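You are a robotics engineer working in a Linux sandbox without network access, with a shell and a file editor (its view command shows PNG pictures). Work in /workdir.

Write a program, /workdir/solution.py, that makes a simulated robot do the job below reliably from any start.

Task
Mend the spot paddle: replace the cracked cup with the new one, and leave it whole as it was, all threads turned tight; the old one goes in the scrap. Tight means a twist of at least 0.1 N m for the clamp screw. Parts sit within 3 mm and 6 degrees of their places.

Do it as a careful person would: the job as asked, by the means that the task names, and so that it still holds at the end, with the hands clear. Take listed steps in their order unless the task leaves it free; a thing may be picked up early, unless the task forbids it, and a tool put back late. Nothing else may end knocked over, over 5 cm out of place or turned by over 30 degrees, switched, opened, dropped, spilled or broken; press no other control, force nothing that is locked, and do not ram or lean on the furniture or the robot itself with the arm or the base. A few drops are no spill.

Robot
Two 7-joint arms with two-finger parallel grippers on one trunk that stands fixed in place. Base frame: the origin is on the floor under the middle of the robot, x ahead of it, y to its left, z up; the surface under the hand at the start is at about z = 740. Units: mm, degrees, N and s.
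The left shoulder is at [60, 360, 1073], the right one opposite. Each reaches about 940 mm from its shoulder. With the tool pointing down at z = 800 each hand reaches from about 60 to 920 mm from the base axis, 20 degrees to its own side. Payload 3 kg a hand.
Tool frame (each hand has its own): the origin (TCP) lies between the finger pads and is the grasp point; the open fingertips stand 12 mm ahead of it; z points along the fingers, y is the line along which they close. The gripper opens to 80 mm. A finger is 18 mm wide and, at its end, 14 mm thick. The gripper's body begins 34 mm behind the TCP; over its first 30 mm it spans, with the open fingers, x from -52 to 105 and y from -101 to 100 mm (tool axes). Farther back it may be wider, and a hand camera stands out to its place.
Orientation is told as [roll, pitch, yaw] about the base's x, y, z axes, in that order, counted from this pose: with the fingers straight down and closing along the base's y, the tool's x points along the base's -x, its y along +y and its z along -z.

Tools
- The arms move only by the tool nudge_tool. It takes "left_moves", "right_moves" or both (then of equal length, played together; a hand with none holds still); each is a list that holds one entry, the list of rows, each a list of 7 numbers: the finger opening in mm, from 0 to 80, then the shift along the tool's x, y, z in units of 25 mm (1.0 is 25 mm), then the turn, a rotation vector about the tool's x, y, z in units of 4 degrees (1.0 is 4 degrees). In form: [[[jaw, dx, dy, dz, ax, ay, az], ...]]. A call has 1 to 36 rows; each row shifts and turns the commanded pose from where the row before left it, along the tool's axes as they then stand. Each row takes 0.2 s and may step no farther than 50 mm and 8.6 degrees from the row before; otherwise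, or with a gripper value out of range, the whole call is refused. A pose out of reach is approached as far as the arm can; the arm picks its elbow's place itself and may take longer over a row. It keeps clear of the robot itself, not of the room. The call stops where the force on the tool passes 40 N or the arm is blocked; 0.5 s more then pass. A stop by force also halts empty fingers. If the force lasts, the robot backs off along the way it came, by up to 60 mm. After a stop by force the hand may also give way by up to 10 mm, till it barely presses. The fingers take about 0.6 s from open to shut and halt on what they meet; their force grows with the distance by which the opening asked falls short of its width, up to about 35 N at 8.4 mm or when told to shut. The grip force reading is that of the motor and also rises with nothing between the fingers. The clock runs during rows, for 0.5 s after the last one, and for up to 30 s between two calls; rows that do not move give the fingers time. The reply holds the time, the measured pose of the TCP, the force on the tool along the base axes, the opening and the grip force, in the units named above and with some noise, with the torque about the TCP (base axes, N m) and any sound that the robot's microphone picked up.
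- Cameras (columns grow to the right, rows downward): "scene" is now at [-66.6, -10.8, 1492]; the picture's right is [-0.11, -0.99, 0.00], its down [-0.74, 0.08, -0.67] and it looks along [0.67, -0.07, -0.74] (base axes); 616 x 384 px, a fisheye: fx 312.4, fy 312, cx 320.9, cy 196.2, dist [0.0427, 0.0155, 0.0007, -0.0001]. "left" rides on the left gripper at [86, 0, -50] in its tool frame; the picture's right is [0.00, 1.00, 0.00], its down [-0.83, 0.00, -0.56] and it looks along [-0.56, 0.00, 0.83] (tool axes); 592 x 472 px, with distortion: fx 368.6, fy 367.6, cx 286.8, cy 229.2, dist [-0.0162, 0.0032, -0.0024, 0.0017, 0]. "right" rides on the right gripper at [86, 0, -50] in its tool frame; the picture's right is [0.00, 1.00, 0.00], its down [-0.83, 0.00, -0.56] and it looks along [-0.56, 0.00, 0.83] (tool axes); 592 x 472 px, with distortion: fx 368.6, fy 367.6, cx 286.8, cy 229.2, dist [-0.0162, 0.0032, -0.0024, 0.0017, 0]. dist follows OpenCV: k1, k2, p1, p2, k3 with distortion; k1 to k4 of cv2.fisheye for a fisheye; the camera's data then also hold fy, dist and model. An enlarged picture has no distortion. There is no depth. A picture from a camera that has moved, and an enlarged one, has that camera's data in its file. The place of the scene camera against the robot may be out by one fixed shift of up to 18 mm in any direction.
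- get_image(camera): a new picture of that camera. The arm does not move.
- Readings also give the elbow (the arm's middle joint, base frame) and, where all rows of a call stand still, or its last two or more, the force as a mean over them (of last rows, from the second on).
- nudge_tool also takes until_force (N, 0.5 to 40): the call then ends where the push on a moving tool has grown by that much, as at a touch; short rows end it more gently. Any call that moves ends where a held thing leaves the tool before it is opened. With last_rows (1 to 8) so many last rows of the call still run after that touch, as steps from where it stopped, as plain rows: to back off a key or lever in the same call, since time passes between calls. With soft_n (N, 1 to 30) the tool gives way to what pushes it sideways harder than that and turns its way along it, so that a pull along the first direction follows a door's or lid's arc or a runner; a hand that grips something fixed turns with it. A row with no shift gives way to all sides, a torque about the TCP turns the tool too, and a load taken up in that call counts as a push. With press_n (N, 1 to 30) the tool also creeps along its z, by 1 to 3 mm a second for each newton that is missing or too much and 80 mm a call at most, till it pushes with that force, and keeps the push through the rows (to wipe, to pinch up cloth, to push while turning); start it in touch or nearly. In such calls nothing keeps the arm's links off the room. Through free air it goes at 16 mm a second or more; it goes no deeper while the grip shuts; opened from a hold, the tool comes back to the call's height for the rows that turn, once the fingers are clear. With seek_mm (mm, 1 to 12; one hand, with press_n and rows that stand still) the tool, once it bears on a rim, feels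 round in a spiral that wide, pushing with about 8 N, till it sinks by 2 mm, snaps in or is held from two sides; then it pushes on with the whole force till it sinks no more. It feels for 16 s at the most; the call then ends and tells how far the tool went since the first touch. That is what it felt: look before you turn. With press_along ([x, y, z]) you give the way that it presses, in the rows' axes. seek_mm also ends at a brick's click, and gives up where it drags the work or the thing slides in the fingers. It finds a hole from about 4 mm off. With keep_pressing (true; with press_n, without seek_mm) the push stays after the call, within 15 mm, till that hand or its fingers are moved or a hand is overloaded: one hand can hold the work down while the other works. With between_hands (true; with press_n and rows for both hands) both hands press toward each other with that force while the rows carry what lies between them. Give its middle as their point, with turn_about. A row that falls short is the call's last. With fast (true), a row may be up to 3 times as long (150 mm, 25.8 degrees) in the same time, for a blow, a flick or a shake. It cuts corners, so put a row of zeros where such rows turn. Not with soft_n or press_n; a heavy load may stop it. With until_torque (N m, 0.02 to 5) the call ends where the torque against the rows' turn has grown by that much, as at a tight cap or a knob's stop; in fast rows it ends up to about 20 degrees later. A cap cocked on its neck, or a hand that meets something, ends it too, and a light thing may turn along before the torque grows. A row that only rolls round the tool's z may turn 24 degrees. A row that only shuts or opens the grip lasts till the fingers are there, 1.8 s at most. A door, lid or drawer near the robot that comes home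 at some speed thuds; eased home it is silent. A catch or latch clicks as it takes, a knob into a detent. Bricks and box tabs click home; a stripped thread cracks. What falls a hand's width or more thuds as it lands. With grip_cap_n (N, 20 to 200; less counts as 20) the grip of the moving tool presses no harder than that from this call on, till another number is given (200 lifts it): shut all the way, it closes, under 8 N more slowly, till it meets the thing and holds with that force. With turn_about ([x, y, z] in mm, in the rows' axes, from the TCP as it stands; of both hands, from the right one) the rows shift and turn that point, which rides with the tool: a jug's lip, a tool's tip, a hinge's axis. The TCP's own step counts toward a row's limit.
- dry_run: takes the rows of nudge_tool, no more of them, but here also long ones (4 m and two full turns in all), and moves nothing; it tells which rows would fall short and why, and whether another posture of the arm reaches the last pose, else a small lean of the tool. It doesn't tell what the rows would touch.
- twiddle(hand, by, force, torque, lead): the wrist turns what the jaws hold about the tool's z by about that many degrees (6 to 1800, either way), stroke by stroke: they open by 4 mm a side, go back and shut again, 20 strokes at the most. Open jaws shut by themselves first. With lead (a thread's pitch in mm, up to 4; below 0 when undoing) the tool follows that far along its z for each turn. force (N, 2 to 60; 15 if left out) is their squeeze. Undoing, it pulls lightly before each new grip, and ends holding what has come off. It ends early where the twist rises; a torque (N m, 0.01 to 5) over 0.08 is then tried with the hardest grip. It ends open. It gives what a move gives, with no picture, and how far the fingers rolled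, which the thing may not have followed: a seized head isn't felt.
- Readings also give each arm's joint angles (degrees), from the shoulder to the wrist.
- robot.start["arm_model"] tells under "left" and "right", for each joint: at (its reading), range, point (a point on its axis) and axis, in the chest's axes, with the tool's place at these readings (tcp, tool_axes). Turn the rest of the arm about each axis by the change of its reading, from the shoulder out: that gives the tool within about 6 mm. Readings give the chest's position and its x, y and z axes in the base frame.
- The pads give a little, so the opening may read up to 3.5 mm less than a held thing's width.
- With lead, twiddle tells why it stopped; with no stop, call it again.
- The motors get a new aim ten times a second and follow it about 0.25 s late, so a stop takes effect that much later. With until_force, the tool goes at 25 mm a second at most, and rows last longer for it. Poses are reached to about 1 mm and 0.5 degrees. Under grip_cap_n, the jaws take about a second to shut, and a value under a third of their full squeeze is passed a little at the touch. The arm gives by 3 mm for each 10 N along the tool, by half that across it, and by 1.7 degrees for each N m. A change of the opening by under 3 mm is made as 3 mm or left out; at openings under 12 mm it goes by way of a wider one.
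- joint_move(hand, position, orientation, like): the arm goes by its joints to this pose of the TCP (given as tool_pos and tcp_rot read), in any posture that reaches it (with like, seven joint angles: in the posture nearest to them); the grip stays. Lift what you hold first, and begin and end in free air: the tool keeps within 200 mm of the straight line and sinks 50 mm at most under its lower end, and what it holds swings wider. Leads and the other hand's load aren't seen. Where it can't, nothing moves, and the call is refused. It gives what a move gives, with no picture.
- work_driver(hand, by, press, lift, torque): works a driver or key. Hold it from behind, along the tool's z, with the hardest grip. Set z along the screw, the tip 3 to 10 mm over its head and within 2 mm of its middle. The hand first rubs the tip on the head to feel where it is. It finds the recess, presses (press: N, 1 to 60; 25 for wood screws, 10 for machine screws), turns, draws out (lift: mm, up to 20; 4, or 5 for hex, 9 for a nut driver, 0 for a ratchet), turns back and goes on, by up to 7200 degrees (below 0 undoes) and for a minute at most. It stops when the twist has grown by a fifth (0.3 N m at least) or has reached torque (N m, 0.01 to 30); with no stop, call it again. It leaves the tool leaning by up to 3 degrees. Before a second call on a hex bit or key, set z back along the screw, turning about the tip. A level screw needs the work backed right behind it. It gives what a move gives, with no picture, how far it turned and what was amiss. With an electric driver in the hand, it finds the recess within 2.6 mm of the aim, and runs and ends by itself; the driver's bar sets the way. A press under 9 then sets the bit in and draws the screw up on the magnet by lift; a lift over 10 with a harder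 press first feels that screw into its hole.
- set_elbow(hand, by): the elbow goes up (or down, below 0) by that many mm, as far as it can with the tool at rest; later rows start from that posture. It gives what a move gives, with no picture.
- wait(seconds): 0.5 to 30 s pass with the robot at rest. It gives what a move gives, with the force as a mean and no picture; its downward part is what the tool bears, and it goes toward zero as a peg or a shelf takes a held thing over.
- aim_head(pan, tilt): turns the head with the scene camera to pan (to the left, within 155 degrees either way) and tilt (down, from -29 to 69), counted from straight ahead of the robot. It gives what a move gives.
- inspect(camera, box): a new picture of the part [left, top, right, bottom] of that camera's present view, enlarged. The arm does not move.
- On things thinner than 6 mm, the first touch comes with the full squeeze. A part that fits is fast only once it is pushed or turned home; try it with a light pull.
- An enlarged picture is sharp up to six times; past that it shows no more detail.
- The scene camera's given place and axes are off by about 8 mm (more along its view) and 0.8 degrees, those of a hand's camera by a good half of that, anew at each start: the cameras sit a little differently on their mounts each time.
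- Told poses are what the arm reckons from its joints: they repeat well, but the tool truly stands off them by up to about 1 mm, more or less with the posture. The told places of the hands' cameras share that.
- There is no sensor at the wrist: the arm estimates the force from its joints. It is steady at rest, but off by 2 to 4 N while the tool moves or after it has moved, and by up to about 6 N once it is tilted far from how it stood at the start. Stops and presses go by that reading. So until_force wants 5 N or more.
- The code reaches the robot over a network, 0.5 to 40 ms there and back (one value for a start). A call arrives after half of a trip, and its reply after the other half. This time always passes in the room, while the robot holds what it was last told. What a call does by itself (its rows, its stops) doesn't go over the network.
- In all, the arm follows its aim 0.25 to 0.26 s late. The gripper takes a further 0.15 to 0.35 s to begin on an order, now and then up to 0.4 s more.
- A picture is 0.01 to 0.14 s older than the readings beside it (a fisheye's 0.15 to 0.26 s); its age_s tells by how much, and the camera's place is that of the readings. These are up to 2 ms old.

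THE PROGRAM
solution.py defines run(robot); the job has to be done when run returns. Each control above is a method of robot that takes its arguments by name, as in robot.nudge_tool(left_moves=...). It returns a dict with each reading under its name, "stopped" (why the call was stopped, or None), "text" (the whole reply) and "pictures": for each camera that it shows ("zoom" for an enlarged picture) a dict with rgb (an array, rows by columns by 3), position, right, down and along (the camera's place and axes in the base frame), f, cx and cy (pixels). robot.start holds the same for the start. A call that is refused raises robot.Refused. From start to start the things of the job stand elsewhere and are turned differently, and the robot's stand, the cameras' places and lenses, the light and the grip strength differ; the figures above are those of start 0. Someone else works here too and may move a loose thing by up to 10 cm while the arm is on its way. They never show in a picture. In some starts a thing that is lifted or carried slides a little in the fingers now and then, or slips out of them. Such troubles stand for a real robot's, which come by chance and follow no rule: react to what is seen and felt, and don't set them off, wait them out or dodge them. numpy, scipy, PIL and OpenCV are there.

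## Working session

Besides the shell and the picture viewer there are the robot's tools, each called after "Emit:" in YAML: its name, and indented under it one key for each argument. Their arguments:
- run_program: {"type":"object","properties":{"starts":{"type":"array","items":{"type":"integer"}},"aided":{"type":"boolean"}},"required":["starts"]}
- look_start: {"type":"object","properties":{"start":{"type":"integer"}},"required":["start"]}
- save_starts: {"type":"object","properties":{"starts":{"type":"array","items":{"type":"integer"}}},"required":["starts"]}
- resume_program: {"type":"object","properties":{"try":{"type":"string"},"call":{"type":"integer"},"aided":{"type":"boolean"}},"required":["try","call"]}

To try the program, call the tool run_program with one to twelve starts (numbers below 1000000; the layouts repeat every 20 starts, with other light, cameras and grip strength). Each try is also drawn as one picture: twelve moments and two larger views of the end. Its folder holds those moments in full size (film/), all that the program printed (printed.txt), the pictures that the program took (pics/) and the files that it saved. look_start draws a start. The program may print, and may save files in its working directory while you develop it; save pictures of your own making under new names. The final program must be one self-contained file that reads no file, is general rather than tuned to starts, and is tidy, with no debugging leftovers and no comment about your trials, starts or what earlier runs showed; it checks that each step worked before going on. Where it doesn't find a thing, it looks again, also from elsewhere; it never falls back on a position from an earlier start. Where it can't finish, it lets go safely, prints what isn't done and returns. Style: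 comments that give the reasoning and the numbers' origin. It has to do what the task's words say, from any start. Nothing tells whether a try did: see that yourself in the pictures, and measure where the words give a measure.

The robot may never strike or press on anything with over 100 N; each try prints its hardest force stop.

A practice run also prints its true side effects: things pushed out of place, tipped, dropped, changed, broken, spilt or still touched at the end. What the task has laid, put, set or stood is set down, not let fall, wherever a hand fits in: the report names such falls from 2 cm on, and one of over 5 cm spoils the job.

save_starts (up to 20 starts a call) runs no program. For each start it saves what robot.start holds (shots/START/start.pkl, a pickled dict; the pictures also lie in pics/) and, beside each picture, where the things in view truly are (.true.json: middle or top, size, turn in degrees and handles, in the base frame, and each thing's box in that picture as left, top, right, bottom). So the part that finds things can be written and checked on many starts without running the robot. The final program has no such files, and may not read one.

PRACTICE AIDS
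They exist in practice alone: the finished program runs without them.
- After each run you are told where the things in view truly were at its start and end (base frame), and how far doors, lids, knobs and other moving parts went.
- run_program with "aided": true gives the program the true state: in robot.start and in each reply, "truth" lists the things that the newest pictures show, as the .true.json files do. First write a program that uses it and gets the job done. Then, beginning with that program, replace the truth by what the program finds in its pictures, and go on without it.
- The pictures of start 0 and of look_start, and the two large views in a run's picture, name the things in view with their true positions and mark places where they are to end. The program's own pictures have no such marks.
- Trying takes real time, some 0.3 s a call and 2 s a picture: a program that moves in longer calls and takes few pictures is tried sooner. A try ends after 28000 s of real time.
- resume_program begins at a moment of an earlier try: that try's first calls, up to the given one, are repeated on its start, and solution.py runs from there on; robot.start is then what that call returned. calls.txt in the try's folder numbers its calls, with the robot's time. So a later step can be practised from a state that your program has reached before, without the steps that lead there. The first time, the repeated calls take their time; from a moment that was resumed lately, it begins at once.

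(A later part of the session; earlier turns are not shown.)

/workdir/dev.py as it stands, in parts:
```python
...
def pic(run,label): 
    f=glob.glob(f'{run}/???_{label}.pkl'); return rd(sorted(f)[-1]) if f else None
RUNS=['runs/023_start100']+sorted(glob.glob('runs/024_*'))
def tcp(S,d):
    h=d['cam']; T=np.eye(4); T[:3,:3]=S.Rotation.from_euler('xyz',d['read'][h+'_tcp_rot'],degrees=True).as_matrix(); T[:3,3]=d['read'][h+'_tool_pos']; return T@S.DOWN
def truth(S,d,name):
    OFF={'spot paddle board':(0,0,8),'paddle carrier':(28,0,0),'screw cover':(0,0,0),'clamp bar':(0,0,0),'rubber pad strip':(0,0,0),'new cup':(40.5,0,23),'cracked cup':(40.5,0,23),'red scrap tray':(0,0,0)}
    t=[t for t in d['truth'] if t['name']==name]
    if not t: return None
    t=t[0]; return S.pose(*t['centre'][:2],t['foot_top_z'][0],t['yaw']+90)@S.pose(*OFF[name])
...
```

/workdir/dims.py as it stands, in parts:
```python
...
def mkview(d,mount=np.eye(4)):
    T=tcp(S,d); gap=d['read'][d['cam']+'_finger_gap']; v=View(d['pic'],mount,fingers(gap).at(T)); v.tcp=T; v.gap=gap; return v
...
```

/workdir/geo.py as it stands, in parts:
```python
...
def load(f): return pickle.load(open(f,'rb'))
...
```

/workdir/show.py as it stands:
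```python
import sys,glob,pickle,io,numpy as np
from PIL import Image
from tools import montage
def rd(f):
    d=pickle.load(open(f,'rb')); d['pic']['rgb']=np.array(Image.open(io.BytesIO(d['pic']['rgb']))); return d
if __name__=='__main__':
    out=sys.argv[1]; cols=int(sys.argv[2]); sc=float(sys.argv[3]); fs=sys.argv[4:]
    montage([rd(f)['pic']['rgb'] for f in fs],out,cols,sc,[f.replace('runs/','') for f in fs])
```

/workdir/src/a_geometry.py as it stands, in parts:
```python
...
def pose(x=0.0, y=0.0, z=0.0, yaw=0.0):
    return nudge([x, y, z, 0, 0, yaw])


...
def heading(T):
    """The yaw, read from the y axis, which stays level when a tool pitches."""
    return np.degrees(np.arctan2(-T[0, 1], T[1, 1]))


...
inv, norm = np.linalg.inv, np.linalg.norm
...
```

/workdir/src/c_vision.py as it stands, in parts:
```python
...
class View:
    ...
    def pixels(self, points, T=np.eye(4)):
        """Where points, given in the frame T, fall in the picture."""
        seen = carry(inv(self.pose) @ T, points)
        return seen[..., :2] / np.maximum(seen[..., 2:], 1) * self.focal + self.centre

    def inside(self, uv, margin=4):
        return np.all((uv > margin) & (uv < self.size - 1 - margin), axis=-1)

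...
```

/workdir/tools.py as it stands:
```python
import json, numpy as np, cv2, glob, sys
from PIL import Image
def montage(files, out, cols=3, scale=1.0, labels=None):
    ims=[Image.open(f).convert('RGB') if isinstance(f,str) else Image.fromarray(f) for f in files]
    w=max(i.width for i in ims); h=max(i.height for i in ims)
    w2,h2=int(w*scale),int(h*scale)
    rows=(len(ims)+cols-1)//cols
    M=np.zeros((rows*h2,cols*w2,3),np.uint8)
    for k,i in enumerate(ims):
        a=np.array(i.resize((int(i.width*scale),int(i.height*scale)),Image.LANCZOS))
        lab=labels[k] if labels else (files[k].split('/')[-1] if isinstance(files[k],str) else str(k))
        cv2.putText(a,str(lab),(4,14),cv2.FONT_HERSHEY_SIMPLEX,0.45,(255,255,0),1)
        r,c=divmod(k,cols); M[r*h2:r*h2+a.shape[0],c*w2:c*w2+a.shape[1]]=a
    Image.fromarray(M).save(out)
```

View /workdir/tmp/m.png

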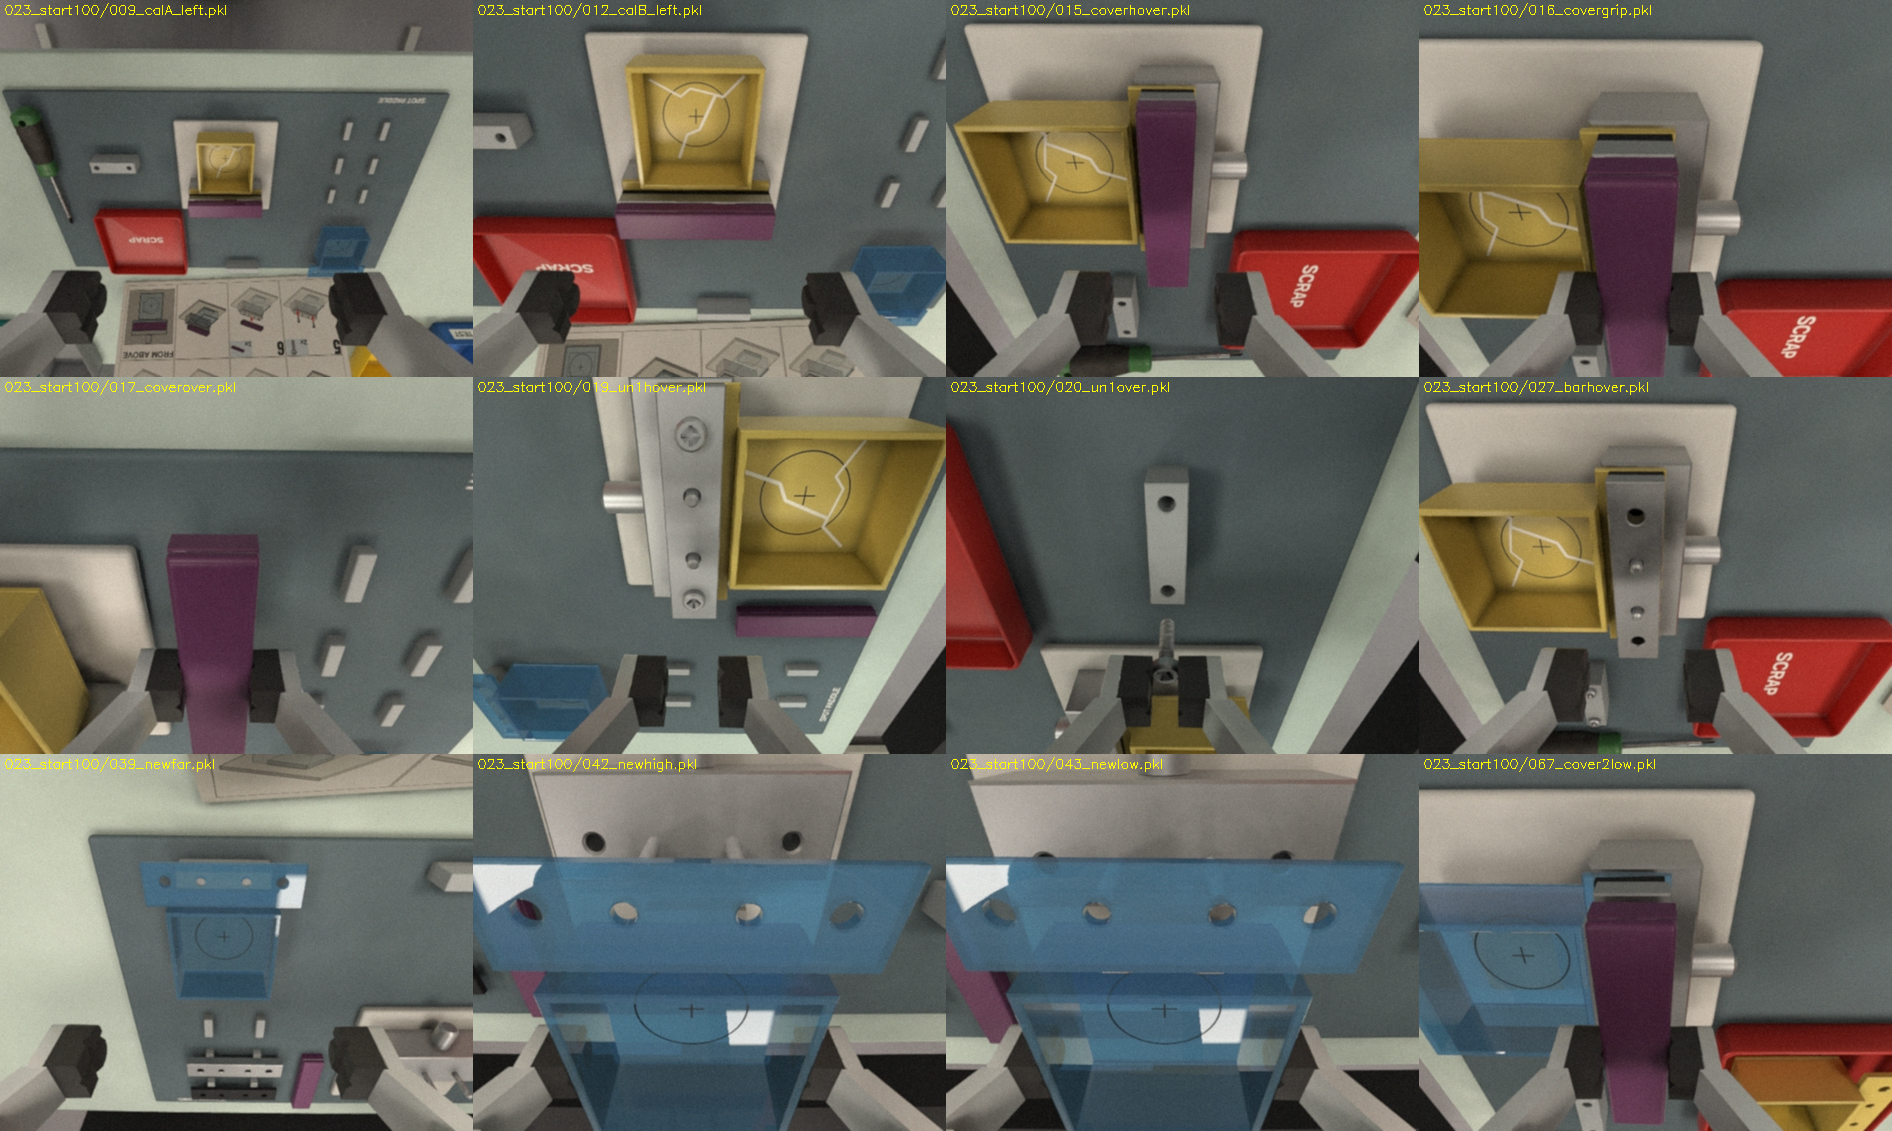

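```bash
cd /workdir; cat > t3.py <<'E'
from dims import *
np.set_printoptions(suppress=True,linewidth=200)
for run in RUNS[:1]+RUNS[6:7]:
  for h in('left','right'):
    for f in sorted(glob.glob(run+'/*.pkl')):
        d=pickle.load(open(f,'rb'))
        if d['cam']!=h: continue
        p=d['pic']; T=np.eye(4); T[:3,:3]=Rotation.from_matrix(np.c_[p['right'],p['down'],p['along']]).as_matrix(); T[:3,3]=p['position']
        X=tcp(S,d); M=inv(X)@T
        print(f[-22:].rjust(24),X[:3,3].round(0),round(heading(X)),M[:3,3].round(2),(X[:3,:3]@(M[:3,3]-[86,0,-50])).round(2),Rotation.from_matrix(M[:3,:3]).as_euler('xyz',degrees=True).round(2),p.get('age_s'))
  print()
E
python t3.py | cut -c1-170 | head -135
```

```text
  t100/009_calA_left.pkl [ 288.   50. 1070.] 0 [ 86.1   -0.76 -50.7 ] [-0.1  -0.76  0.7 ] [-34.19  -0.01  90.03] 0.041
  t100/010_calF_left.pkl [ 288.   50. 1070.] 0 [ 86.1   -0.76 -50.7 ] [-0.1  -0.76  0.7 ] [-34.19  -0.01  90.02] 0.034
  t100/011_calG_left.pkl [ 288.   50. 1070.] 0 [ 86.1   -0.66 -50.7 ] [-0.1  -0.66  0.7 ] [-34.19  -0.02  90.02] 0.028
  t100/012_calB_left.pkl [413.  50. 904.] 0 [ 86.4   -0.65 -50.4 ] [-0.4  -0.65  0.4 ] [-34.17   0.05  90.07] 0.029
  t100/013_calC_left.pkl [440.  76. 903.] -90 [ 85.7   -0.01 -50.6 ] [-0.01 -0.3   0.6 ] [-34.22  -0.1   90.07] 0.031
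  t100/014_calD_left.pkl [466.  54. 904.] -170 [ 86.04   0.46 -50.55] [ 0.12 -0.45  0.55] [-34.27   0.01  90.05] 0.043
  100/015_coverhover.pkl [454.  50. 865.] -90 [ 85.42  -0.2  -50.7 ] [-0.2  -0.57  0.7 ] [-34.21  -0.1   90.03] 0.045
  t100/016_covergrip.pkl [454.  50. 820.] -90 [ 85.36   0.11 -50.61] [ 0.11 -0.65  0.6 ] [-34.26  -0.11  90.06] 0.027
  t100/017_coverover.pkl [375. 155. 801.] 0 [ 86.08  -0.86 -50.7 ] [-0.08 -0.86  0.7 ] [-34.12  -0.01  89.99] 0.019
  t100/018_coverlaid.pkl [375. 154. 808.] 0 [ 86.2   -0.65 -50.7 ] [-0.2  -0.65  0.7 ] [-34.19  -0.01  90.08] 0.015
  rt100/027_barhover.pkl [455.  51. 857.] -90 [ 85.27   0.01 -50.75] [ 0.01 -0.74  0.75] [-34.22  -0.06  90.1 ] 0.022
  art100/028_bargrip.pkl [455.  52. 813.] -90 [ 85.47  -0.19 -50.75] [-0.19 -0.54  0.75] [-34.25  -0.1   90.06] 0.038
  art100/029_barover.pkl [418. 239. 813.] -90 [ 85.39  -0.44 -50.45] [-0.44 -0.61  0.45] [-34.23  -0.01  90.04] 0.014
  art100/030_barlaid.pkl [417. 239. 816.] -90 [ 85.39  -0.39 -50.85] [-0.39 -0.61  0.85] [-34.25   0.01  90.02] 0.026
  100/031_striphover.pkl [455.   4. 850.] -90 [ 85.39  -0.1  -50.45] [-0.1  -0.61  0.45] [-34.21  -0.09  90.04] 0.038
  t100/032_stripgrip.pkl [455.   5. 805.] -90 [ 85.59  -0.3  -50.65] [-0.3  -0.41  0.65] [-34.22  -0.09  90.06] 0.02
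  t100/033_stripover.pkl [360. 194. 809.] -90 [ 85.29  -0.39 -50.75] [-0.39 -0.71  0.75] [-34.22  -0.01  90.07] 0.03
  t100/034_striplaid.pkl [359. 193. 812.] -90 [ 85.49  -0.19 -50.65] [-0.19 -0.51  0.65] [-34.25  -0.01  90.06] 0.029
  tart100/039_newfar.pkl [621. 250. 887.] 180 [ 85.92   0.83 -50.91] [-0.07 -0.84  0.9 ] [-34.22  -0.01  90.03] 0.036
  rt100/040_newhover.pkl [581. 249. 822.] 180 [ 85.82   0.53 -50.9 ] [-0.17 -0.54  0.9 ] [-34.22  -0.    90.02] 0.037
  art100/041_newgrip.pkl [580. 250. 777.] 180 [ 85.91   1.03 -50.85] [-0.09 -1.02  0.85] [-34.3   -0.05  90.01] 0.019
  art100/042_newhigh.pkl [399.  52. 842.] 180 [ 85.82   1.09 -50.85] [-0.19 -1.09  0.85] [-34.23  -0.05  90.06] 0.039
  tart100/043_newlow.pkl [400.  52. 821.] 180 [ 85.92   0.69 -50.95] [-0.09 -0.69  0.95] [-34.24  -0.02  90.03] 0.03
  start100/044_newon.pkl [400.  51. 837.] 180 [ 85.71   0.79 -51.  ] [-0.3  -0.79  1.  ] [-34.3   -0.01  90.03] 0.043
  00/045_strip2hover.pkl [360. 193. 814.] -90 [ 85.22  -0.45 -50.8 ] [-0.45 -0.77  0.8 ] [-34.17  -0.05  90.03] 0.035
  100/046_strip2grip.pkl [360. 193. 769.] -90 [ 85.52  -0.25 -50.6 ] [-0.25 -0.47  0.6 ] [-34.19  -0.07  90.03] 0.041
  100/047_strip2high.pkl [455.   4. 849.] -90 [ 85.09  -0.36 -50.45] [-0.36 -0.91  0.45] [-34.25  -0.08  90.02] 0.017
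  t100/048_strip2low.pkl [455.   5. 828.] -90 [ 85.69  -0.06 -50.65] [-0.06 -0.31  0.65] [-34.26  -0.09  90.02] 0.041
  rt100/049_strip2on.pkl [455.   5. 848.] -90 [ 85.2   -0.01 -50.6 ] [-0.01 -0.8   0.6 ] [-34.16  -0.08  90.03] 0.024
  t100/050_bar2hover.pkl [418. 239. 818.] -90 [ 85.3   -0.41 -50.8 ] [-0.41 -0.7   0.8 ] [-34.18  -0.11  90.03] 0.016
  rt100/051_bar2grip.pkl [418. 239. 773.] -90 [ 85.6  -0.5 -50.6] [-0.5 -0.4  0.6] [-34.22  -0.    90.03] 0.031
  rt100/052_bar2high.pkl [455.  51. 852.] -90 [ 85.4   -0.01 -50.8 ] [-0.01 -0.6   0.8 ] [-34.16  -0.09  90.03] 0.017
  art100/053_bar2low.pkl [455.  51. 832.] -90 [ 85.4   -0.01 -50.9 ] [-0.01 -0.6   0.9 ] [-34.18  -0.09  90.04] 0.041
  tart100/054_bar2on.pkl [455.  51. 857.] -90 [ 85.11  -0.21 -50.75] [-0.21 -0.89  0.75] [-34.21  -0.08  90.07] 0.021
  00/063_cover2hover.pkl [376. 156. 805.] 0 [ 86.32  -0.76 -51.  ] [-0.33 -0.76  1.  ] [-34.21   0.05  90.03] 0.014
  00/064_cover2hover.pkl [376. 154. 806.] 0 [ 86.09  -0.66 -50.85] [-0.09 -0.66  0.85] [-34.14   0.03  90.08] 0.031
  100/065_cover2grip.pkl [376. 153. 764.] 0 [ 86.23  -0.64 -50.7 ] [-0.23 -0.62  0.71] [-34.15  -0.04  90.08] 0.046
  100/066_cover2high.pkl [454.  50. 847.] -90 [ 85.49  -0.05 -50.55] [-0.05 -0.51  0.55] [-34.23  -0.06  90.12] 0.025
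  t100/067_cover2low.pkl [454.  50. 827.] -90 [ 85.49  -0.15 -50.85] [-0.15 -0.51  0.85] [-34.25  -0.1   90.1 ] 0.036
  rt100/068_cover2on.pkl [453.  50. 867.] -90 [ 85.1    0.14 -50.6 ] [ 0.14 -0.9   0.6 ] [-34.15  -0.08  90.1 ] 0.035
  100/003_calA_right.pkl [ 287.   50. 1071.] 0 [ 85.6   -0.91 -49.9 ] [ 0.4  -0.91 -0.1 ] [-34.19   0.03  90.04] 0.04
  100/004_calF_right.pkl [ 287.   50. 1071.] 0 [ 85.7   -0.91 -49.9 ] [ 0.3  -0.91 -0.1 ] [-34.19   0.03  90.04] 0.023
  100/005_calG_right.pkl [ 287.   50. 1071.] 0 [ 85.7   -0.91 -49.9 ] [ 0.3  -0.91 -0.1 ] [-34.19   0.03  90.04] 0.017
  100/006_calB_right.pkl [413.  50. 904.] 0 [ 85.2   -1.01 -50.1 ] [ 0.8  -1.01  0.1 ] [-34.2   -0.01  90.09] 0.028
  100/007_calC_right.pkl [440.  24. 904.] 90 [ 87.61  -1.24 -49.95] [ 1.24 -1.61 -0.05] [-34.2    0.07  90.07] 0.03
  100/008_calD_right.pkl [466.  45. 904.] 170 [ 87.22   0.97 -50.05] [ 1.03 -1.17  0.05] [-34.24  -0.04  90.1 ] 0.032
  rt100/019_un1hover.pkl [455.  86. 857.] 90 [ 87.41  -0.75 -49.85] [ 0.75 -1.41 -0.15] [-34.18   0.03  90.08] 0.018
  art100/020_un1over.pkl [415. -85. 829.] 90 [ 87.29  -1.12 -50.04] [ 1.12 -1.29  0.05] [-34.23   0.07  90.04] 0.045
  rt100/021_un1overz.pkl [415. -85. 829.] 90 [ 87.29  -1.12 -50.04] [ 1.12 -1.29  0.05] [-34.23   0.07  90.04] 0.028
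  art100/022_un1laid.pkl [416. -85. 826.] 90 [ 86.8   -0.67 -50.2 ] [ 0.67 -0.8   0.2 ] [-34.19   0.1   90.1 ] 0.019
  t100/023_un-1hover.pkl [454.  14. 858.] 90 [ 87.2   -1.27 -50.  ] [ 1.27 -1.2   0.  ] [-34.21   0.1   90.11] 0.03
  rt100/024_un-1over.pkl [ 416. -130.  829.] 90 [ 87.29  -0.56 -50.05] [ 0.56 -1.29  0.05] [-34.18   0.01  90.06] 0.023
  t100/025_un-1overz.pkl [ 416. -130.  829.] 90 [ 87.29  -0.56 -50.05] [ 0.56 -1.29  0.05] [-34.18   0.01  90.06] 0.026
  rt100/026_un-1laid.pkl [ 414. -129.  826.] 90 [ 87.29  -0.66 -50.15] [ 0.66 -1.29  0.15] [-34.21   0.03  90.07] 0.037
  rt100/035_oldhover.pkl [399.  50. 839.] -180 [ 87.29   1.13 -49.84] [ 1.29 -1.12 -0.15] [-34.28  -0.    90.1 ] 0.043
  art100/036_oldgrip.pkl [400.  52. 796.] -180 [ 87.29   0.98 -49.75] [ 1.29 -0.98 -0.25] [-34.25   0.01  90.08] 0.026
  art100/037_oldover.pkl [560. -90. 821.] -180 [ 87.19   0.88 -50.05] [ 1.19 -0.88  0.05] [-34.25   0.02  90.1 ] 0.025
  art100/038_oldlaid.pkl [560. -91. 825.] -180 [ 86.87   0.83 -49.9 ] [ 0.88 -0.83 -0.1 ] [-34.24   0.01  90.02] 0.038
  rt100/055_in1hover.pkl [415. -85. 825.] 90 [ 87.09  -1.06 -50.15] [ 1.06 -1.09  0.15] [-34.22   0.03  90.08] 0.024
  art100/056_in1over.pkl [455.  87. 862.] 130 [ 87.68   0.18 -49.95] [ 0.94 -1.4  -0.05] [-34.28   0.    90.08] 0.045
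  rt100/057_in1overz.pkl [455.  87. 862.] 130 [ 87.61   0.25 -49.95] [ 0.84 -1.4  -0.05] [-34.29   0.    90.08] 0.039
  start100/058_in1on.pkl [455.  87. 860.] 130 [ 87.4   -0.12 -49.75] [ 0.99 -0.99 -0.25] [-34.31  -0.01  90.01] 0.019
  t100/059_in-1hover.pkl [ 415. -130.  825.] 90 [ 86.92  -0.86 -50.05] [ 0.86 -0.91  0.05] [-34.21   0.09  90.08] 0.02
  rt100/060_in-1over.pkl [455.  15. 862.] 130 [ 87.3    0.   -49.95] [ 0.83 -1.   -0.05] [-34.22   0.01  90.04] 0.041
  t100/061_in-1overz.pkl [455.  15. 862.] 130 [ 87.3    0.   -49.95] [ 0.83 -1.   -0.05] [-34.22   0.    90.04] 0.035
  tart100/062_in-1on.pkl [455.  16. 860.] 131 [ 87.35  -0.06 -50.21] [ 0.93 -0.98  0.2 ] [-34.27   0.05  90.06] 0.015

  t106/009_calA_left.pkl [ 289.  -50. 1069.] 0 [ 88.9   -0.64 -48.5 ] [-2.9  -0.65 -1.5 ] [-34.25   0.01  90.1 ] 0.026
  t106/010_calF_left.pkl [ 289.  -50. 1069.] 0 [ 88.9   -0.64 -48.5 ] [-2.9  -0.65 -1.5 ] [-34.25   0.01  90.1 ] 0.052
  t106/011_calG_left.pkl [ 289.  -50. 1069.] 0 [ 88.9   -0.64 -48.5 ] [-2.9  -0.65 -1.5 ] [-34.25   0.01  90.1 ] 0.035
  t106/012_calB_left.pkl [413. -50. 902.] 0 [ 89.    -0.84 -48.8 ] [-3.   -0.85 -1.2 ] [-34.22   0.01  90.12] 0.023
  t106/013_calC_left.pkl [440. -23. 903.] -90 [ 88.6  -0.1 -48.5] [-0.1  2.6 -1.5] [-34.27   0.03  90.04] 0.044
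  t106/014_calD_left.pkl [467. -45. 903.] -170 [ 89.16   0.43 -48.49] [ 3.19  0.14 -1.5 ] [-34.25  -0.04  90.06] 0.031
  106/015_coverhover.pkl [455. -50. 866.] -90 [ 88.78  -0.18 -48.44] [-0.19  2.79 -1.55] [-34.27   0.05  90.08] 0.028
  t106/016_covergrip.pkl [455. -50. 821.] -90 [ 88.58   0.32 -48.45] [ 0.31  2.59 -1.55] [-34.25   0.06  90.09] 0.032
  t106/017_coverover.pkl [478. 138. 810.] -90 [ 88.69   0.22 -48.65] [ 0.21  2.69 -1.35] [-34.27   0.06  90.09] 0.028
  t106/018_coverlaid.pkl [478. 140. 813.] -90 [ 88.49   0.12 -48.65] [ 0.11  2.49 -1.35] [-34.25   0.03  90.05] 0.03
  rt106/027_barhover.pkl [455. -50. 858.] -90 [ 88.69  -0.09 -48.55] [-0.09  2.69 -1.45] [-34.23   0.06  90.05] 0.043
  art106/028_bargrip.pkl [455. -50. 813.] -91 [ 88.39  -0.12 -48.89] [-0.07  2.4  -1.1 ] [-34.19   0.04  90.06] 0.023
  art106/029_barover.pkl [419. 140. 812.] -90 [ 88.29   0.28 -48.55] [ 0.29  2.29 -1.45] [-34.28   0.    90.11] 0.052
  art106/030_barlaid.pkl [421. 139. 817.] -90 [ 88.7   -0.02 -48.8 ] [-0.01  2.7  -1.2 ] [-34.18   0.    90.11] 0.035
  106/031_striphover.pkl [455. -97. 850.] -90 [ 88.49   0.05 -48.55] [ 0.05  2.49 -1.45] [-34.27   0.03  90.08] 0.046
  t106/032_stripgrip.pkl [454. -96. 804.] -91 [ 88.52   0.1  -48.9 ] [ 0.15  2.52 -1.1 ] [-34.18  -0.01  90.06] 0.039
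  t106/033_stripover.pkl [362.  93. 809.] -90 [ 88.63   0.32 -48.61] [ 0.31  2.63 -1.4 ] [-34.22  -0.02  90.15] 0.052
  t106/034_striplaid.pkl [362.  93. 812.] -90 [ 88.28   0.12 -48.55] [ 0.11  2.29 -1.45] [-34.25   0.06  90.17] 0.028
  tart106/040_newfar.pkl [618.  53. 885.] 142 [ 89.69   0.38 -48.56] [ 2.69 -2.56 -1.45] [-34.23  -0.01  90.15] 0.042
  rt106/041_newhover.pkl [586.  78. 821.] 142 [ 89.57   0.67 -48.51] [ 2.39 -2.73 -1.5 ] [-34.17   0.01  90.11] 0.054
  art106/042_newgrip.pkl [586.  78. 777.] 142 [ 89.44   0.36 -48.61] [ 2.48 -2.41 -1.4 ] [-34.17   0.04  90.05] 0.044
  art106/043_newhigh.pkl [400. -50. 843.] 180 [ 89.42   0.7  -48.66] [ 3.41 -0.7  -1.35] [-34.22   0.01  90.13] 0.026
  tart106/044_newlow.pkl [400. -50. 821.] 180 [ 89.12   0.5  -48.66] [ 3.11 -0.5  -1.35] [-34.24   0.01  90.14] 0.038
  start106/045_newon.pkl [400. -50. 837.] 180 [ 89.23   0.6  -48.61] [ 3.23 -0.6  -1.4 ] [-34.17   0.02  90.13] 0.05
  06/046_strip2hover.pkl [362.  92. 814.] -90 [ 88.87   0.18 -48.39] [ 0.19  2.88 -1.6 ] [-34.26   0.    90.09] 0.036
  106/047_strip2grip.pkl [361.  92. 768.] -90 [ 88.47   0.09 -48.79] [ 0.09  2.48 -1.2 ] [-34.27   0.01  90.11] 0.04
  106/048_strip2high.pkl [455. -96. 849.] -90 [ 88.6   -0.08 -48.7 ] [-0.07  2.6  -1.3 ] [-34.19  -0.01  90.08] 0.022
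  t106/049_strip2low.pkl [455. -96. 828.] -90 [ 88.5    0.32 -48.5 ] [ 0.33  2.5  -1.5 ] [-34.2   -0.    90.08] 0.044
  rt106/050_strip2on.pkl [455. -96. 848.] -90 [ 88.7    0.01 -48.8 ] [ 0.01  2.7  -1.2 ] [-34.22  -0.03  90.06] 0.023
  t106/051_bar2hover.pkl [420. 138. 817.] -90 [ 88.6    0.02 -48.6 ] [ 0.03  2.6  -1.4 ] [-34.22   0.04  90.06] 0.034
  rt106/052_bar2grip.pkl [420. 138. 772.] -90 [ 88.4    0.41 -49.  ] [ 0.41  2.4  -1.  ] [-34.24  -0.04  90.08] 0.024
  rt106/053_bar2high.pkl [455. -50. 853.] -90 [ 88.4    0.01 -48.8 ] [ 0.01  2.4  -1.2 ] [-34.2   -0.03  90.05] 0.04
  art106/054_bar2low.pkl [455. -50. 832.] -90 [ 88.5   -0.09 -48.7 ] [-0.09  2.5  -1.3 ] [-34.21  -0.04  90.06] 0.052
  tart106/055_bar2on.pkl [455. -50. 857.] -90 [ 88.5    0.01 -48.3 ] [ 0.01  2.5  -1.7 ] [-34.19   0.07  90.05] 0.031
  06/064_cover2hover.pkl [477. 139. 815.] -90 [ 88.49   0.19 -48.95] [ 0.19  2.49 -1.05] [-34.23   0.04  90.15] 0.022
  106/065_cover2grip.pkl [478. 139. 770.] -90 [ 88.49   0.23 -48.75] [ 0.24  2.49 -1.25] [-34.22   0.04  90.05] 0.045
  106/066_cover2high.pkl [455. -50. 850.] -90 [ 88.33   0.08 -48.61] [ 0.09  2.33 -1.4 ] [-34.28   0.05  90.1 ] 0.051
  t106/067_cover2low.pkl [455. -50. 829.] -90 [ 88.53  -0.11 -48.71] [-0.11  2.53 -1.3 ] [-34.27   0.05  90.1 ] 0.05
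  rt106/068_cover2on.pkl [455. -50. 866.] -90 [ 88.32   0.17 -48.55] [ 0.17  2.31 -1.45] [-34.22   0.01  90.07] 0.036
  106/003_calA_right.pkl [ 288.  -49. 1070.] 0 [ 85.2   -0.25 -50.1 ] [ 0.8  -0.25  0.1 ] [-34.28  -0.06  90.1 ] 0.027
  106/004_calF_right.pkl [ 288.  -49. 1070.] 0 [ 85.2   -0.25 -50.1 ] [ 0.8  -0.25  0.1 ] [-34.28  -0.06  90.1 ] 0.043
  106/005_calG_right.pkl [ 288.  -49. 1070.] 0 [ 85.2   -0.25 -50.1 ] [ 0.8  -0.25  0.1 ] [-34.28  -0.06  90.1 ] 0.047
  106/006_calB_right.pkl [414. -50. 903.] 0 [ 85.2   -0.35 -50.  ] [ 0.8  -0.35  0.  ] [-34.26  -0.03  90.1 ] 0.048
  106/007_calC_right.pkl [441. -77. 903.] 90 [ 86.31  -0.75 -50.25] [ 0.75 -0.31  0.25] [-34.16  -0.01  90.05] 0.035
  106/008_calD_right.pkl [466. -55. 904.] 170 [ 87.24   0.39 -49.75] [ 1.15 -0.6  -0.25] [-34.18   0.02  90.15] 0.022
  rt106/019_un1hover.pkl [456. -14. 858.] 90 [ 86.47  -1.16 -50.3 ] [ 1.16 -0.48  0.3 ] [-34.17  -0.03  90.06] 0.041
  art106/020_un1over.pkl [ 415. -185.  829.] 90 [ 86.71  -0.97 -49.95] [ 0.97 -0.71 -0.05] [-34.25   0.02  90.09] 0.022
  rt106/021_un1overz.pkl [ 415. -185.  829.] 90 [ 86.71  -0.97 -49.95] [ 0.97 -0.71 -0.05] [-34.25   0.02  90.09] 0.049
  art106/022_un1laid.pkl [ 415. -185.  825.] 90 [ 86.31  -0.78 -50.15] [ 0.77 -0.31  0.15] [-34.24   0.02  90.12] 0.047
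  t106/023_un-1hover.pkl [455. -86. 858.] 90 [ 86.5  -0.9 -50.2] [ 0.9 -0.5  0.2] [-34.21  -0.02  90.11] 0.035
  rt106/024_un-1over.pkl [ 416. -231.  828.] 90 [ 86.79  -0.81 -49.95] [ 0.81 -0.79 -0.05] [-34.25   0.05  90.11] 0.052
  t106/025_un-1overz.pkl [ 416. -231.  828.] 90 [ 86.69  -0.71 -50.05] [ 0.71 -0.69  0.05] [-34.25   0.04  90.11] 0.035
  rt106/026_un-1laid.pkl [ 415. -230.  825.] 90 [ 86.69  -1.11 -49.85] [ 1.11 -0.69 -0.15] [-34.24   0.01  90.12] 0.052
  rt106/036_oldhover.pkl [399. -50. 840.] -180 [ 87.31   0.4  -50.36] [ 1.31 -0.4   0.35] [-34.24   0.05  90.12] 0.041
  art106/037_oldgrip.pkl [399. -49. 796.] 179 [ 87.04   0.52 -49.6 ] [ 1.04 -0.53 -0.4 ] [-34.18   0.03  90.12] 0.031
  art106/038_oldover.pkl [ 561. -189.  820.] -180 [ 86.9    0.46 -49.9 ] [ 0.9  -0.45 -0.1 ] [-34.17   0.06  90.11] 0.036
  art106/039_oldlaid.pkl [ 560. -190.  824.] -180 [ 86.73   0.29 -50.2 ] [ 0.73 -0.29  0.2 ] [-34.17   0.04  90.09] 0.032
  rt106/056_in1hover.pkl [ 416. -185.  825.] 90 [ 86.4   -0.55 -50.2 ] [ 0.55 -0.4   0.2 ] [-34.27  -0.02  90.13] 0.046
  art106/057_in1over.pkl [456. -14. 862.] 130 [ 86.89  -0.48 -50.  ] [ 0.94 -0.37  0.  ] [-34.14  -0.04  90.06] 0.042
  rt106/058_in1overz.pkl [456. -14. 862.] 130 [ 86.97  -0.42 -50.  ] [ 0.94 -0.47  0.  ] [-34.14  -0.05  90.06] 0.036
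  start106/059_in1on.pkl [455. -13. 859.] 130 [ 86.95  -0.59 -50.05] [ 1.06 -0.35  0.05] [-34.18   0.01  90.11] 0.034
  t106/060_in-1hover.pkl [ 416. -230.  826.] 90 [ 86.3   -1.03 -50.4 ] [ 1.02 -0.3   0.4 ] [-34.22  -0.01  90.06] 0.041
  rt106/061_in-1over.pkl [455. -86. 862.] 130 [ 87.22  -0.35 -50.  ] [ 1.05 -0.71  0.  ] [-34.15   0.03  90.14] 0.041
  t106/062_in-1overz.pkl [455. -86. 862.] 130 [ 87.22  -0.35 -50.1 ] [ 1.05 -0.71  0.1 ] [-34.15   0.03  90.13] 0.034
  tart106/063_in-1on.pkl [454. -86. 860.] 130 [ 86.91  -0.22 -50.1 ] [ 0.76 -0.56  0.1 ] [-34.22  -0.06  90.11] 0.031
```

```bash
cd /workdir; ls shots/0 shots/0/pics; python - <<'E'
import json,glob,numpy as np
for i in (0,7):
    t=json.load(open(glob.glob(f'shots/{i}/pics/*scene.true.json')[0]))
    t=t if isinstance(t,list) else t.get('things',t)
    for x in t: print({k:v for k,v in x.items() if k!='box'})
E
python show.py tmp/m.png 5 0.64 runs/02[34]*/*_calA_left.pkl
```

```text
shots/0:
pics
start.pkl

shots/0/pics:
000_left.json
000_left.png
000_left.true.json
000_right.json
000_right.png
000_right.true.json
000_scene.json
000_scene.png
000_scene.true.json
{'name': 'new cup', 'centre': [595.0, 250.0, 765.0], 'size': [100.0, 105.0, 34.0], 'yaw': -90.0, 'tilt': 0, 'foot_top_z': [748.0, 782.0]}
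{'name': 'clamp bar', 'centre': [455.0, 50.0, 801.0], 'size': [100.0, 22.0, 9.0], 'yaw': -90.0, 'tilt': 0, 'foot_top_z': [797.0, 806.0]}
{'name': 'screw cover', 'centre': [455.0, 50.0, 813.0], 'size': [100.0, 22.0, 12.0], 'yaw': -90.0, 'tilt': 0, 'foot_top_z': [807.0, 819.0]}
{'name': 'cracked cup', 'centre': [414.0, 50.0, 783.0], 'size': [100.0, 105.0, 34.0], 'yaw': -90.0, 'tilt': 0, 'foot_top_z': [766.0, 800.0]}
{'name': 'scrap', 'top': [575.0, -90.0, 752.0], 'size': [128.0, 128.0], 'yaw': -90.0}
{'name': 'red scrap tray', 'centre': [575.0, -90.0, 760.0], 'size': [140.0, 140.0, 25.0], 'yaw': -90.0, 'tilt': 0, 'foot_top_z': [748.0, 773.0]}
{'name': 'cross screwdriver', 'centre': [435.0, -208.0, 763.0], 'size': [204.0, 34.0, 31.0], 'yaw': 0.0, 'tilt': 0, 'foot_top_z': [748.0, 779.0], 'handles': [[379.0, -208.0, 763.0]]}
{'name': 'spot paddle leaflet', 'centre': [786.0, 60.0, 873.0], 'size': [420.0, 193.0, 265.0], 'yaw': -86.0, 'tilt': 0, 'foot_top_z': [740.0, 1005.0]}
{'name': 'spot paddle board', 'centre': [485.0, 50.0, 756.0], 'size': [580.0, 340.0, 33.0], 'yaw': -90.0, 'tilt': 0, 'foot_top_z': [740.0, 773.0]}
{'name': 'paddle carrier', 'centre': [427.0, 50.0, 780.0], 'size': [140.0, 150.0, 63.0], 'yaw': -90.0, 'tilt': 0, 'foot_top_z': [748.0, 811.0]}
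{'name': 'grey sorting bin', 'centre': [950.0, -345.0, 767.0], 'size': [130.0, 200.0, 55.0], 'yaw': -90.0, 'tilt': 0, 'foot_top_z': [740.0, 795.0]}
{'name': 'new cup', 'centre': [591.0, 112.0, 765.0], 'size': [100.0, 105.0, 34.0], 'yaw': 88.0, 'tilt': 0, 'foot_top_z': [748.0, 782.0]}
{'name': 'clamp bar', 'centre': [455.0, 0.0, 801.0], 'size': [100.0, 22.0, 9.0], 'yaw': -90.0, 'tilt': 0, 'foot_top_z': [797.0, 806.0]}
{'name': 'screw cover', 'centre': [455.0, 0.0, 813.0], 'size': [100.0, 22.0, 12.0], 'yaw': -90.0, 'tilt': 0, 'foot_top_z': [807.0, 819.0]}
{'name': 'cracked cup', 'centre': [414.0, 0.0, 783.0], 'size': [100.0, 105.0, 34.0], 'yaw': -90.0, 'tilt': 0, 'foot_top_z': [766.0, 800.0]}
{'name': 'scrap', 'top': [575.0, -140.0, 752.0], 'size': [128.0, 128.0], 'yaw': -90.0}
{'name': 'red scrap tray', 'centre': [575.0, -140.0, 760.0], 'size': [140.0, 140.0, 25.0], 'yaw': -90.0, 'tilt': 0, 'foot_top_z': [748.0, 773.0]}
{'name': 'cross screwdriver', 'centre': [435.0, -258.0, 763.0], 'size': [204.0, 34.0, 31.0], 'yaw': 0.0, 'tilt': 0, 'foot_top_z': [748.0, 779.0], 'handles': [[379.0, -258.0, 763.0]]}
{'name': 'spot paddle leaflet', 'centre': [824.0, -36.0, 873.0], 'size': [420.0, 193.0, 265.0], 'yaw': -87.0, 'tilt': 0, 'foot_top_z': [740.0, 1005.0]}
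{'name': 'spot paddle board', 'centre': [485.0, 0.0, 756.0], 'size': [580.0, 340.0, 33.0], 'yaw': -90.0, 'tilt': 0, 'foot_top_z': [740.0, 773.0]}
{'name': 'paddle carrier', 'centre': [427.0, 0.0, 780.0], 'size': [140.0, 150.0, 63.0], 'yaw': -90.0, 'tilt': 0, 'foot_top_z': [748.0, 811.0]}
{'name': 'yellow sorting bin', 'centre': [950.0, 395.0, 767.0], 'size': [130.0, 200.0, 55.0], 'yaw': -90.0, 'tilt': 0, 'foot_top_z': [740.0, 795.0]}
```

View /workdir/tmp/m.png

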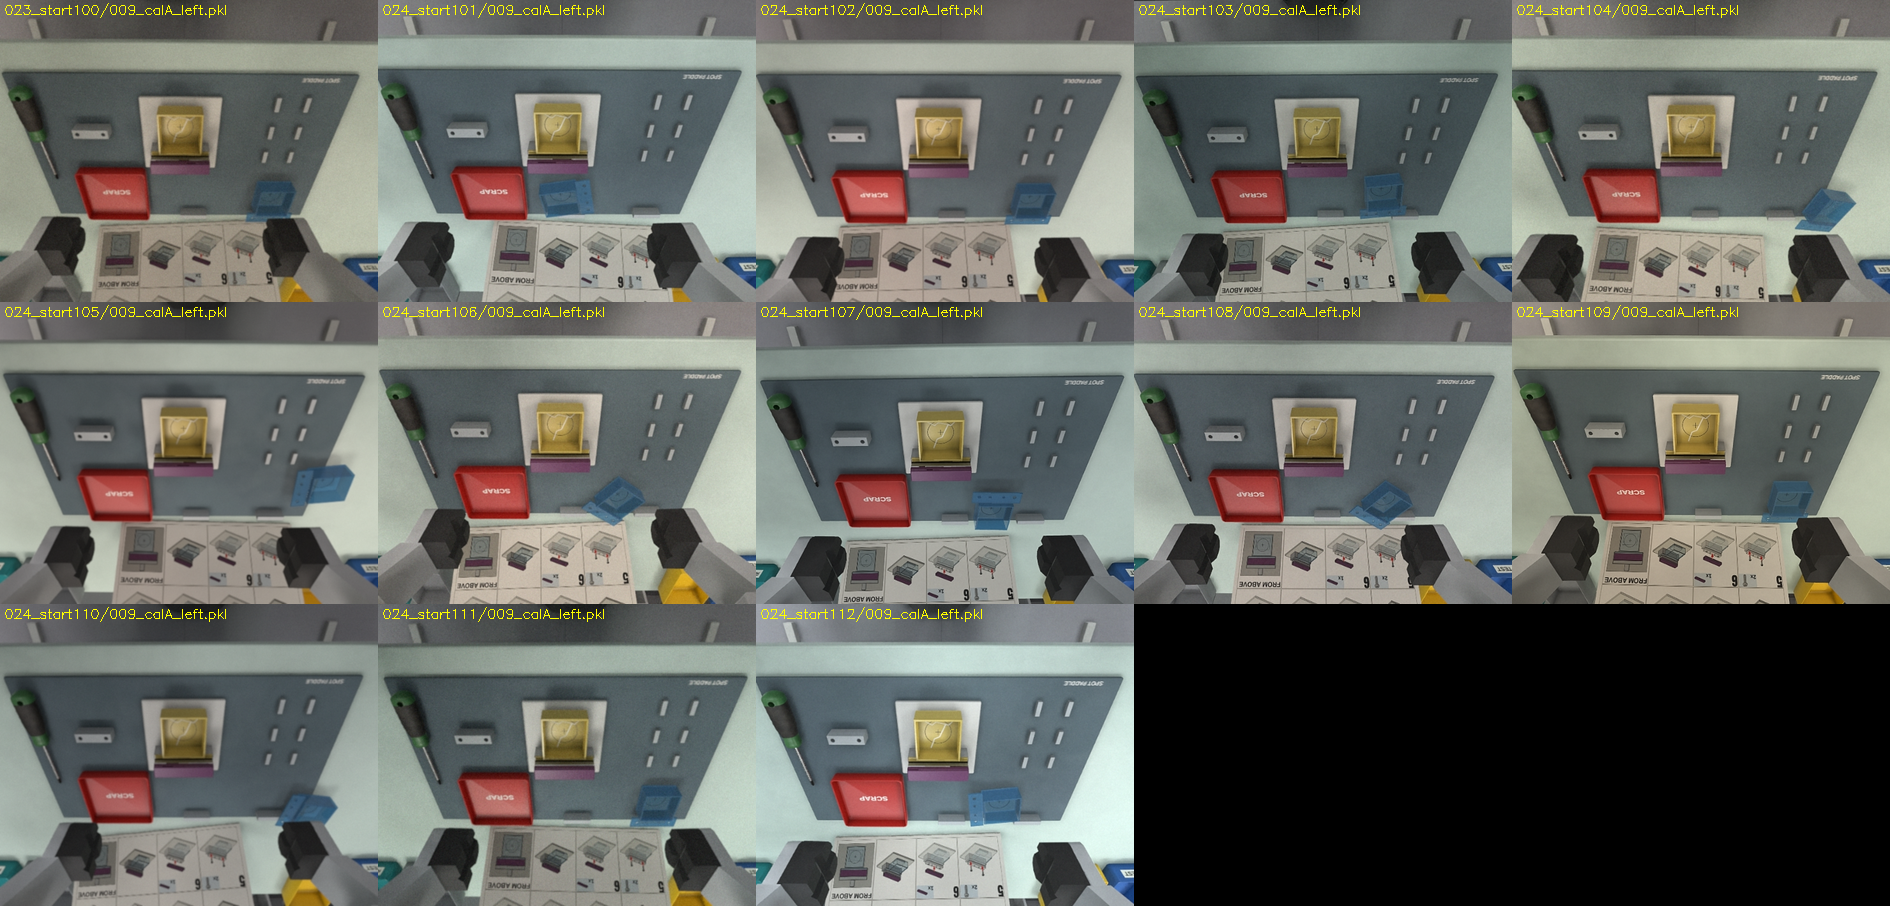

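```bash
cd /workdir; cat > t4.py <<'E'
from dims import *
np.set_printoptions(suppress=True,linewidth=200,precision=2)
cal=pickle.load(open('tmp/cal0.pkl','rb'))
R={}
def samp(name,v,T,x,y,z):
    P=np.array([(a,b,z) for a in np.linspace(*x,9) for b in np.linspace(*y,9)]); uv=v.pixels(P,T); ok=v.inside(uv)
    if ok.sum()<20: return
    u=uv[ok].round().astype(int); c=v.rgb[u[:,1],u[:,0]]+4
    f=np.c_[np.log(c[:,0]/c[:,1]),np.log(c[:,2]/c[:,1]),np.log(c.mean(1))]; R.setdefault(name,[]).append(np.r_[np.median(f,0),f.std(0)]); 
for run in RUNS:
  for h in('left','right'):
    if (run[-3:],h) in [('104','left'),('108','right'),('110','right'),('111','right')]: continue
    M,C=cal[run,h]
    for k in 'AC':
        d=pic(run,f'cal{k}_{h}'); v=mkview(d,M)
        samp('board',v,C,(-100,-50),(80,110),0); samp('board',v,C,(-110,-70),(-110,-80),0); samp('plate',v,C,(-98,-40),(60,66),8); samp('cover',v,C,(-8,8),(-45,45),71); samp('old',v,C,(-85,-25),(-30,30),45)
        if k=='A':
            samp('tray',v,C@pose(120,-140),(-50,50),(-50,50),4); T=truth(S,d,'new cup')
            if T is not None: samp('new',v,T,(-85,-25),(-30,30),0)
    if h=='left':
        for lab,n,nm,z in(('barlaid','clamp bar','bar',9),('barhover','clamp bar','bar',9),('striplaid','rubber pad strip','strip',5),('newfar','new cup','new',0),('coverlaid','screw cover','cover',12)):
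            d=pic(run,lab)
            if d is None: continue
            T=truth(S,d,n)
            if T is None: continue
            v=mkview(d,M); samp(nm,v,T,*(((-85,-25),(-30,30)) if nm=='new' else((5,9),(-45,45))),z)
for k,v in R.items():
    v=np.array(v); print(k.ljust(6),len(v),'min',v[:,:3].min(0),'med',np.median(v[:,:3],0),'max',v[:,:3].max(0),'sd in',np.median(v[:,3:],0))
E
python t4.py; python - <<'E'
import json,glob,numpy as np
for i in range(20):
    t=json.load(open(glob.glob(f'/workdir/shots/{i}/pics/*scene.true.json')[0]))
    t=t if isinstance(t,list) else t.get('things',t); t={x['name']:x for x in t}
    if 'spot paddle board' in t: B=np.array(t['spot paddle board']['centre'])
    elif 'screw cover' in t: B=np.array(t['screw cover']['centre'])+[30,0,0]
    f=lambda n:((np.array(t[n]['centre'])-B)[:2].tolist(),t[n]['yaw']+90,t[n]['tilt']) if n in t else None
    print(i,B[:2],f('new cup'),f('spot paddle leaflet'))
E
```

```text
board  88 min [-0.17 -0.04  4.21] med [-0.12  0.03  4.53] max [-0.07  0.08  4.79] sd in [0.01 0.01 0.02]
plate  44 min [-0.03 -0.94  4.23] med [ 0.03 -0.05  5.16] max [ 0.24 -0.    5.41] sd in [0.   0.   0.05]
cover  56 min [0.22 0.15 4.04] med [0.43 0.3  4.45] max [0.57 0.45 4.78] sd in [0.04 0.03 0.09]
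old    44 min [ 0.1  -0.8   4.35] med [ 0.14 -0.68  4.61] max [ 0.21 -0.51  4.86] sd in [0.04 0.19 0.28]
tray   22 min [ 0.5  -0.11  4.52] med [ 0.7  -0.05  4.77] max [0.87 0.   4.9 ] sd in [0.19 0.02 0.15]
new    31 min [-0.45  0.09  4.2 ] med [-0.38  0.19  4.5 ] max [-0.28  0.26  4.73] sd in [0.06 0.04 0.1 ]
bar    23 min [-0.04 -0.08  4.66] med [ 0.01 -0.02  4.82] max [0.05 0.02 5.06] sd in [0.01 0.01 0.2 ]
strip  11 min [-0.05 -0.05  3.5 ] med [0.01 0.   3.59] max [0.05 0.05 3.89] sd in [0.02 0.02 0.15]
0 [485.  50.] ([110.0, 200.0], 0.0, 0) ([301.0, 10.0], 4.0, 0)
1 [535. -50.] ([94.0, 19.0], 101.0, 0) ([301.0, 47.0], -4.0, 0)
2 [585.  50.] ([110.0, 200.0], 0.0, 0) ([296.0, -32.0], 3.0, 0)
3 [435.   0.] ([88.0, 139.0], 7.0, 0) ([310.0, -25.0], 5.0, 0)
4 [ 535. -100.] ([134.0, 293.0], -19.0, 9) ([326.0, -34.0], -5.0, 0)
5 [435. -50.] ([50.0, 279.0], -83.0, 0) ([291.0, 57.0], -2.0, 0)
6 [485. -50.] ([112.0, 119.0], -38.0, 0) ([312.0, -42.0], 4.0, 0)
7 [485.   0.] ([106.0, 112.0], 178.0, 0) ([339.0, -36.0], 3.0, 0)
8 [ 535. -100.] ([112.0, 148.0], -36.0, 0) ([301.0, 27.0], 0.0, 0)
9 [485.   0.] ([110.0, 200.0], 0.0, 0) ([294.0, -4.0], -2.0, 0)
10 [435. -50.] ([128.0, 273.0], 261.0, 0) ([321.0, -55.0], 8.0, 0)
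11 [435. -50.] ([110.0, 200.0], 0.0, 0) ([298.0, 25.0], -3.0, 0)
12 [435.   0.] ([100.0, 118.0], -83.0, 0) ([325.0, -50.0], 3.0, 0)
13 [485. -50.] ([102.0, 217.0], -74.0, 0) ([325.0, -42.0], 1.0, 0)
14 [535.   0.] ([110.0, 200.0], 0.0, 0) ([327.0, -47.0], 10.0, 0)
15 [535.  50.] ([107.0, 99.0], 69.0, 0) ([297.0, -25.0], -3.0, 0)
16 [435. -50.] ([93.0, 100.0], 75.0, 0) ([314.0, -18.0], 6.0, 0)
17 [ 535. -100.] ([93.0, 141.0], 171.0, 0) ([331.0, -47.0], -5.0, 0)
18 [435.  50.] ([100.0, 59.0], 249.0, 0) ([293.0, 52.0], -2.0, 0)
19 [535. -50.] ([105.0, 51.0], 82.0, 0) ([327.0, -48.0], 1.0, 0)
```

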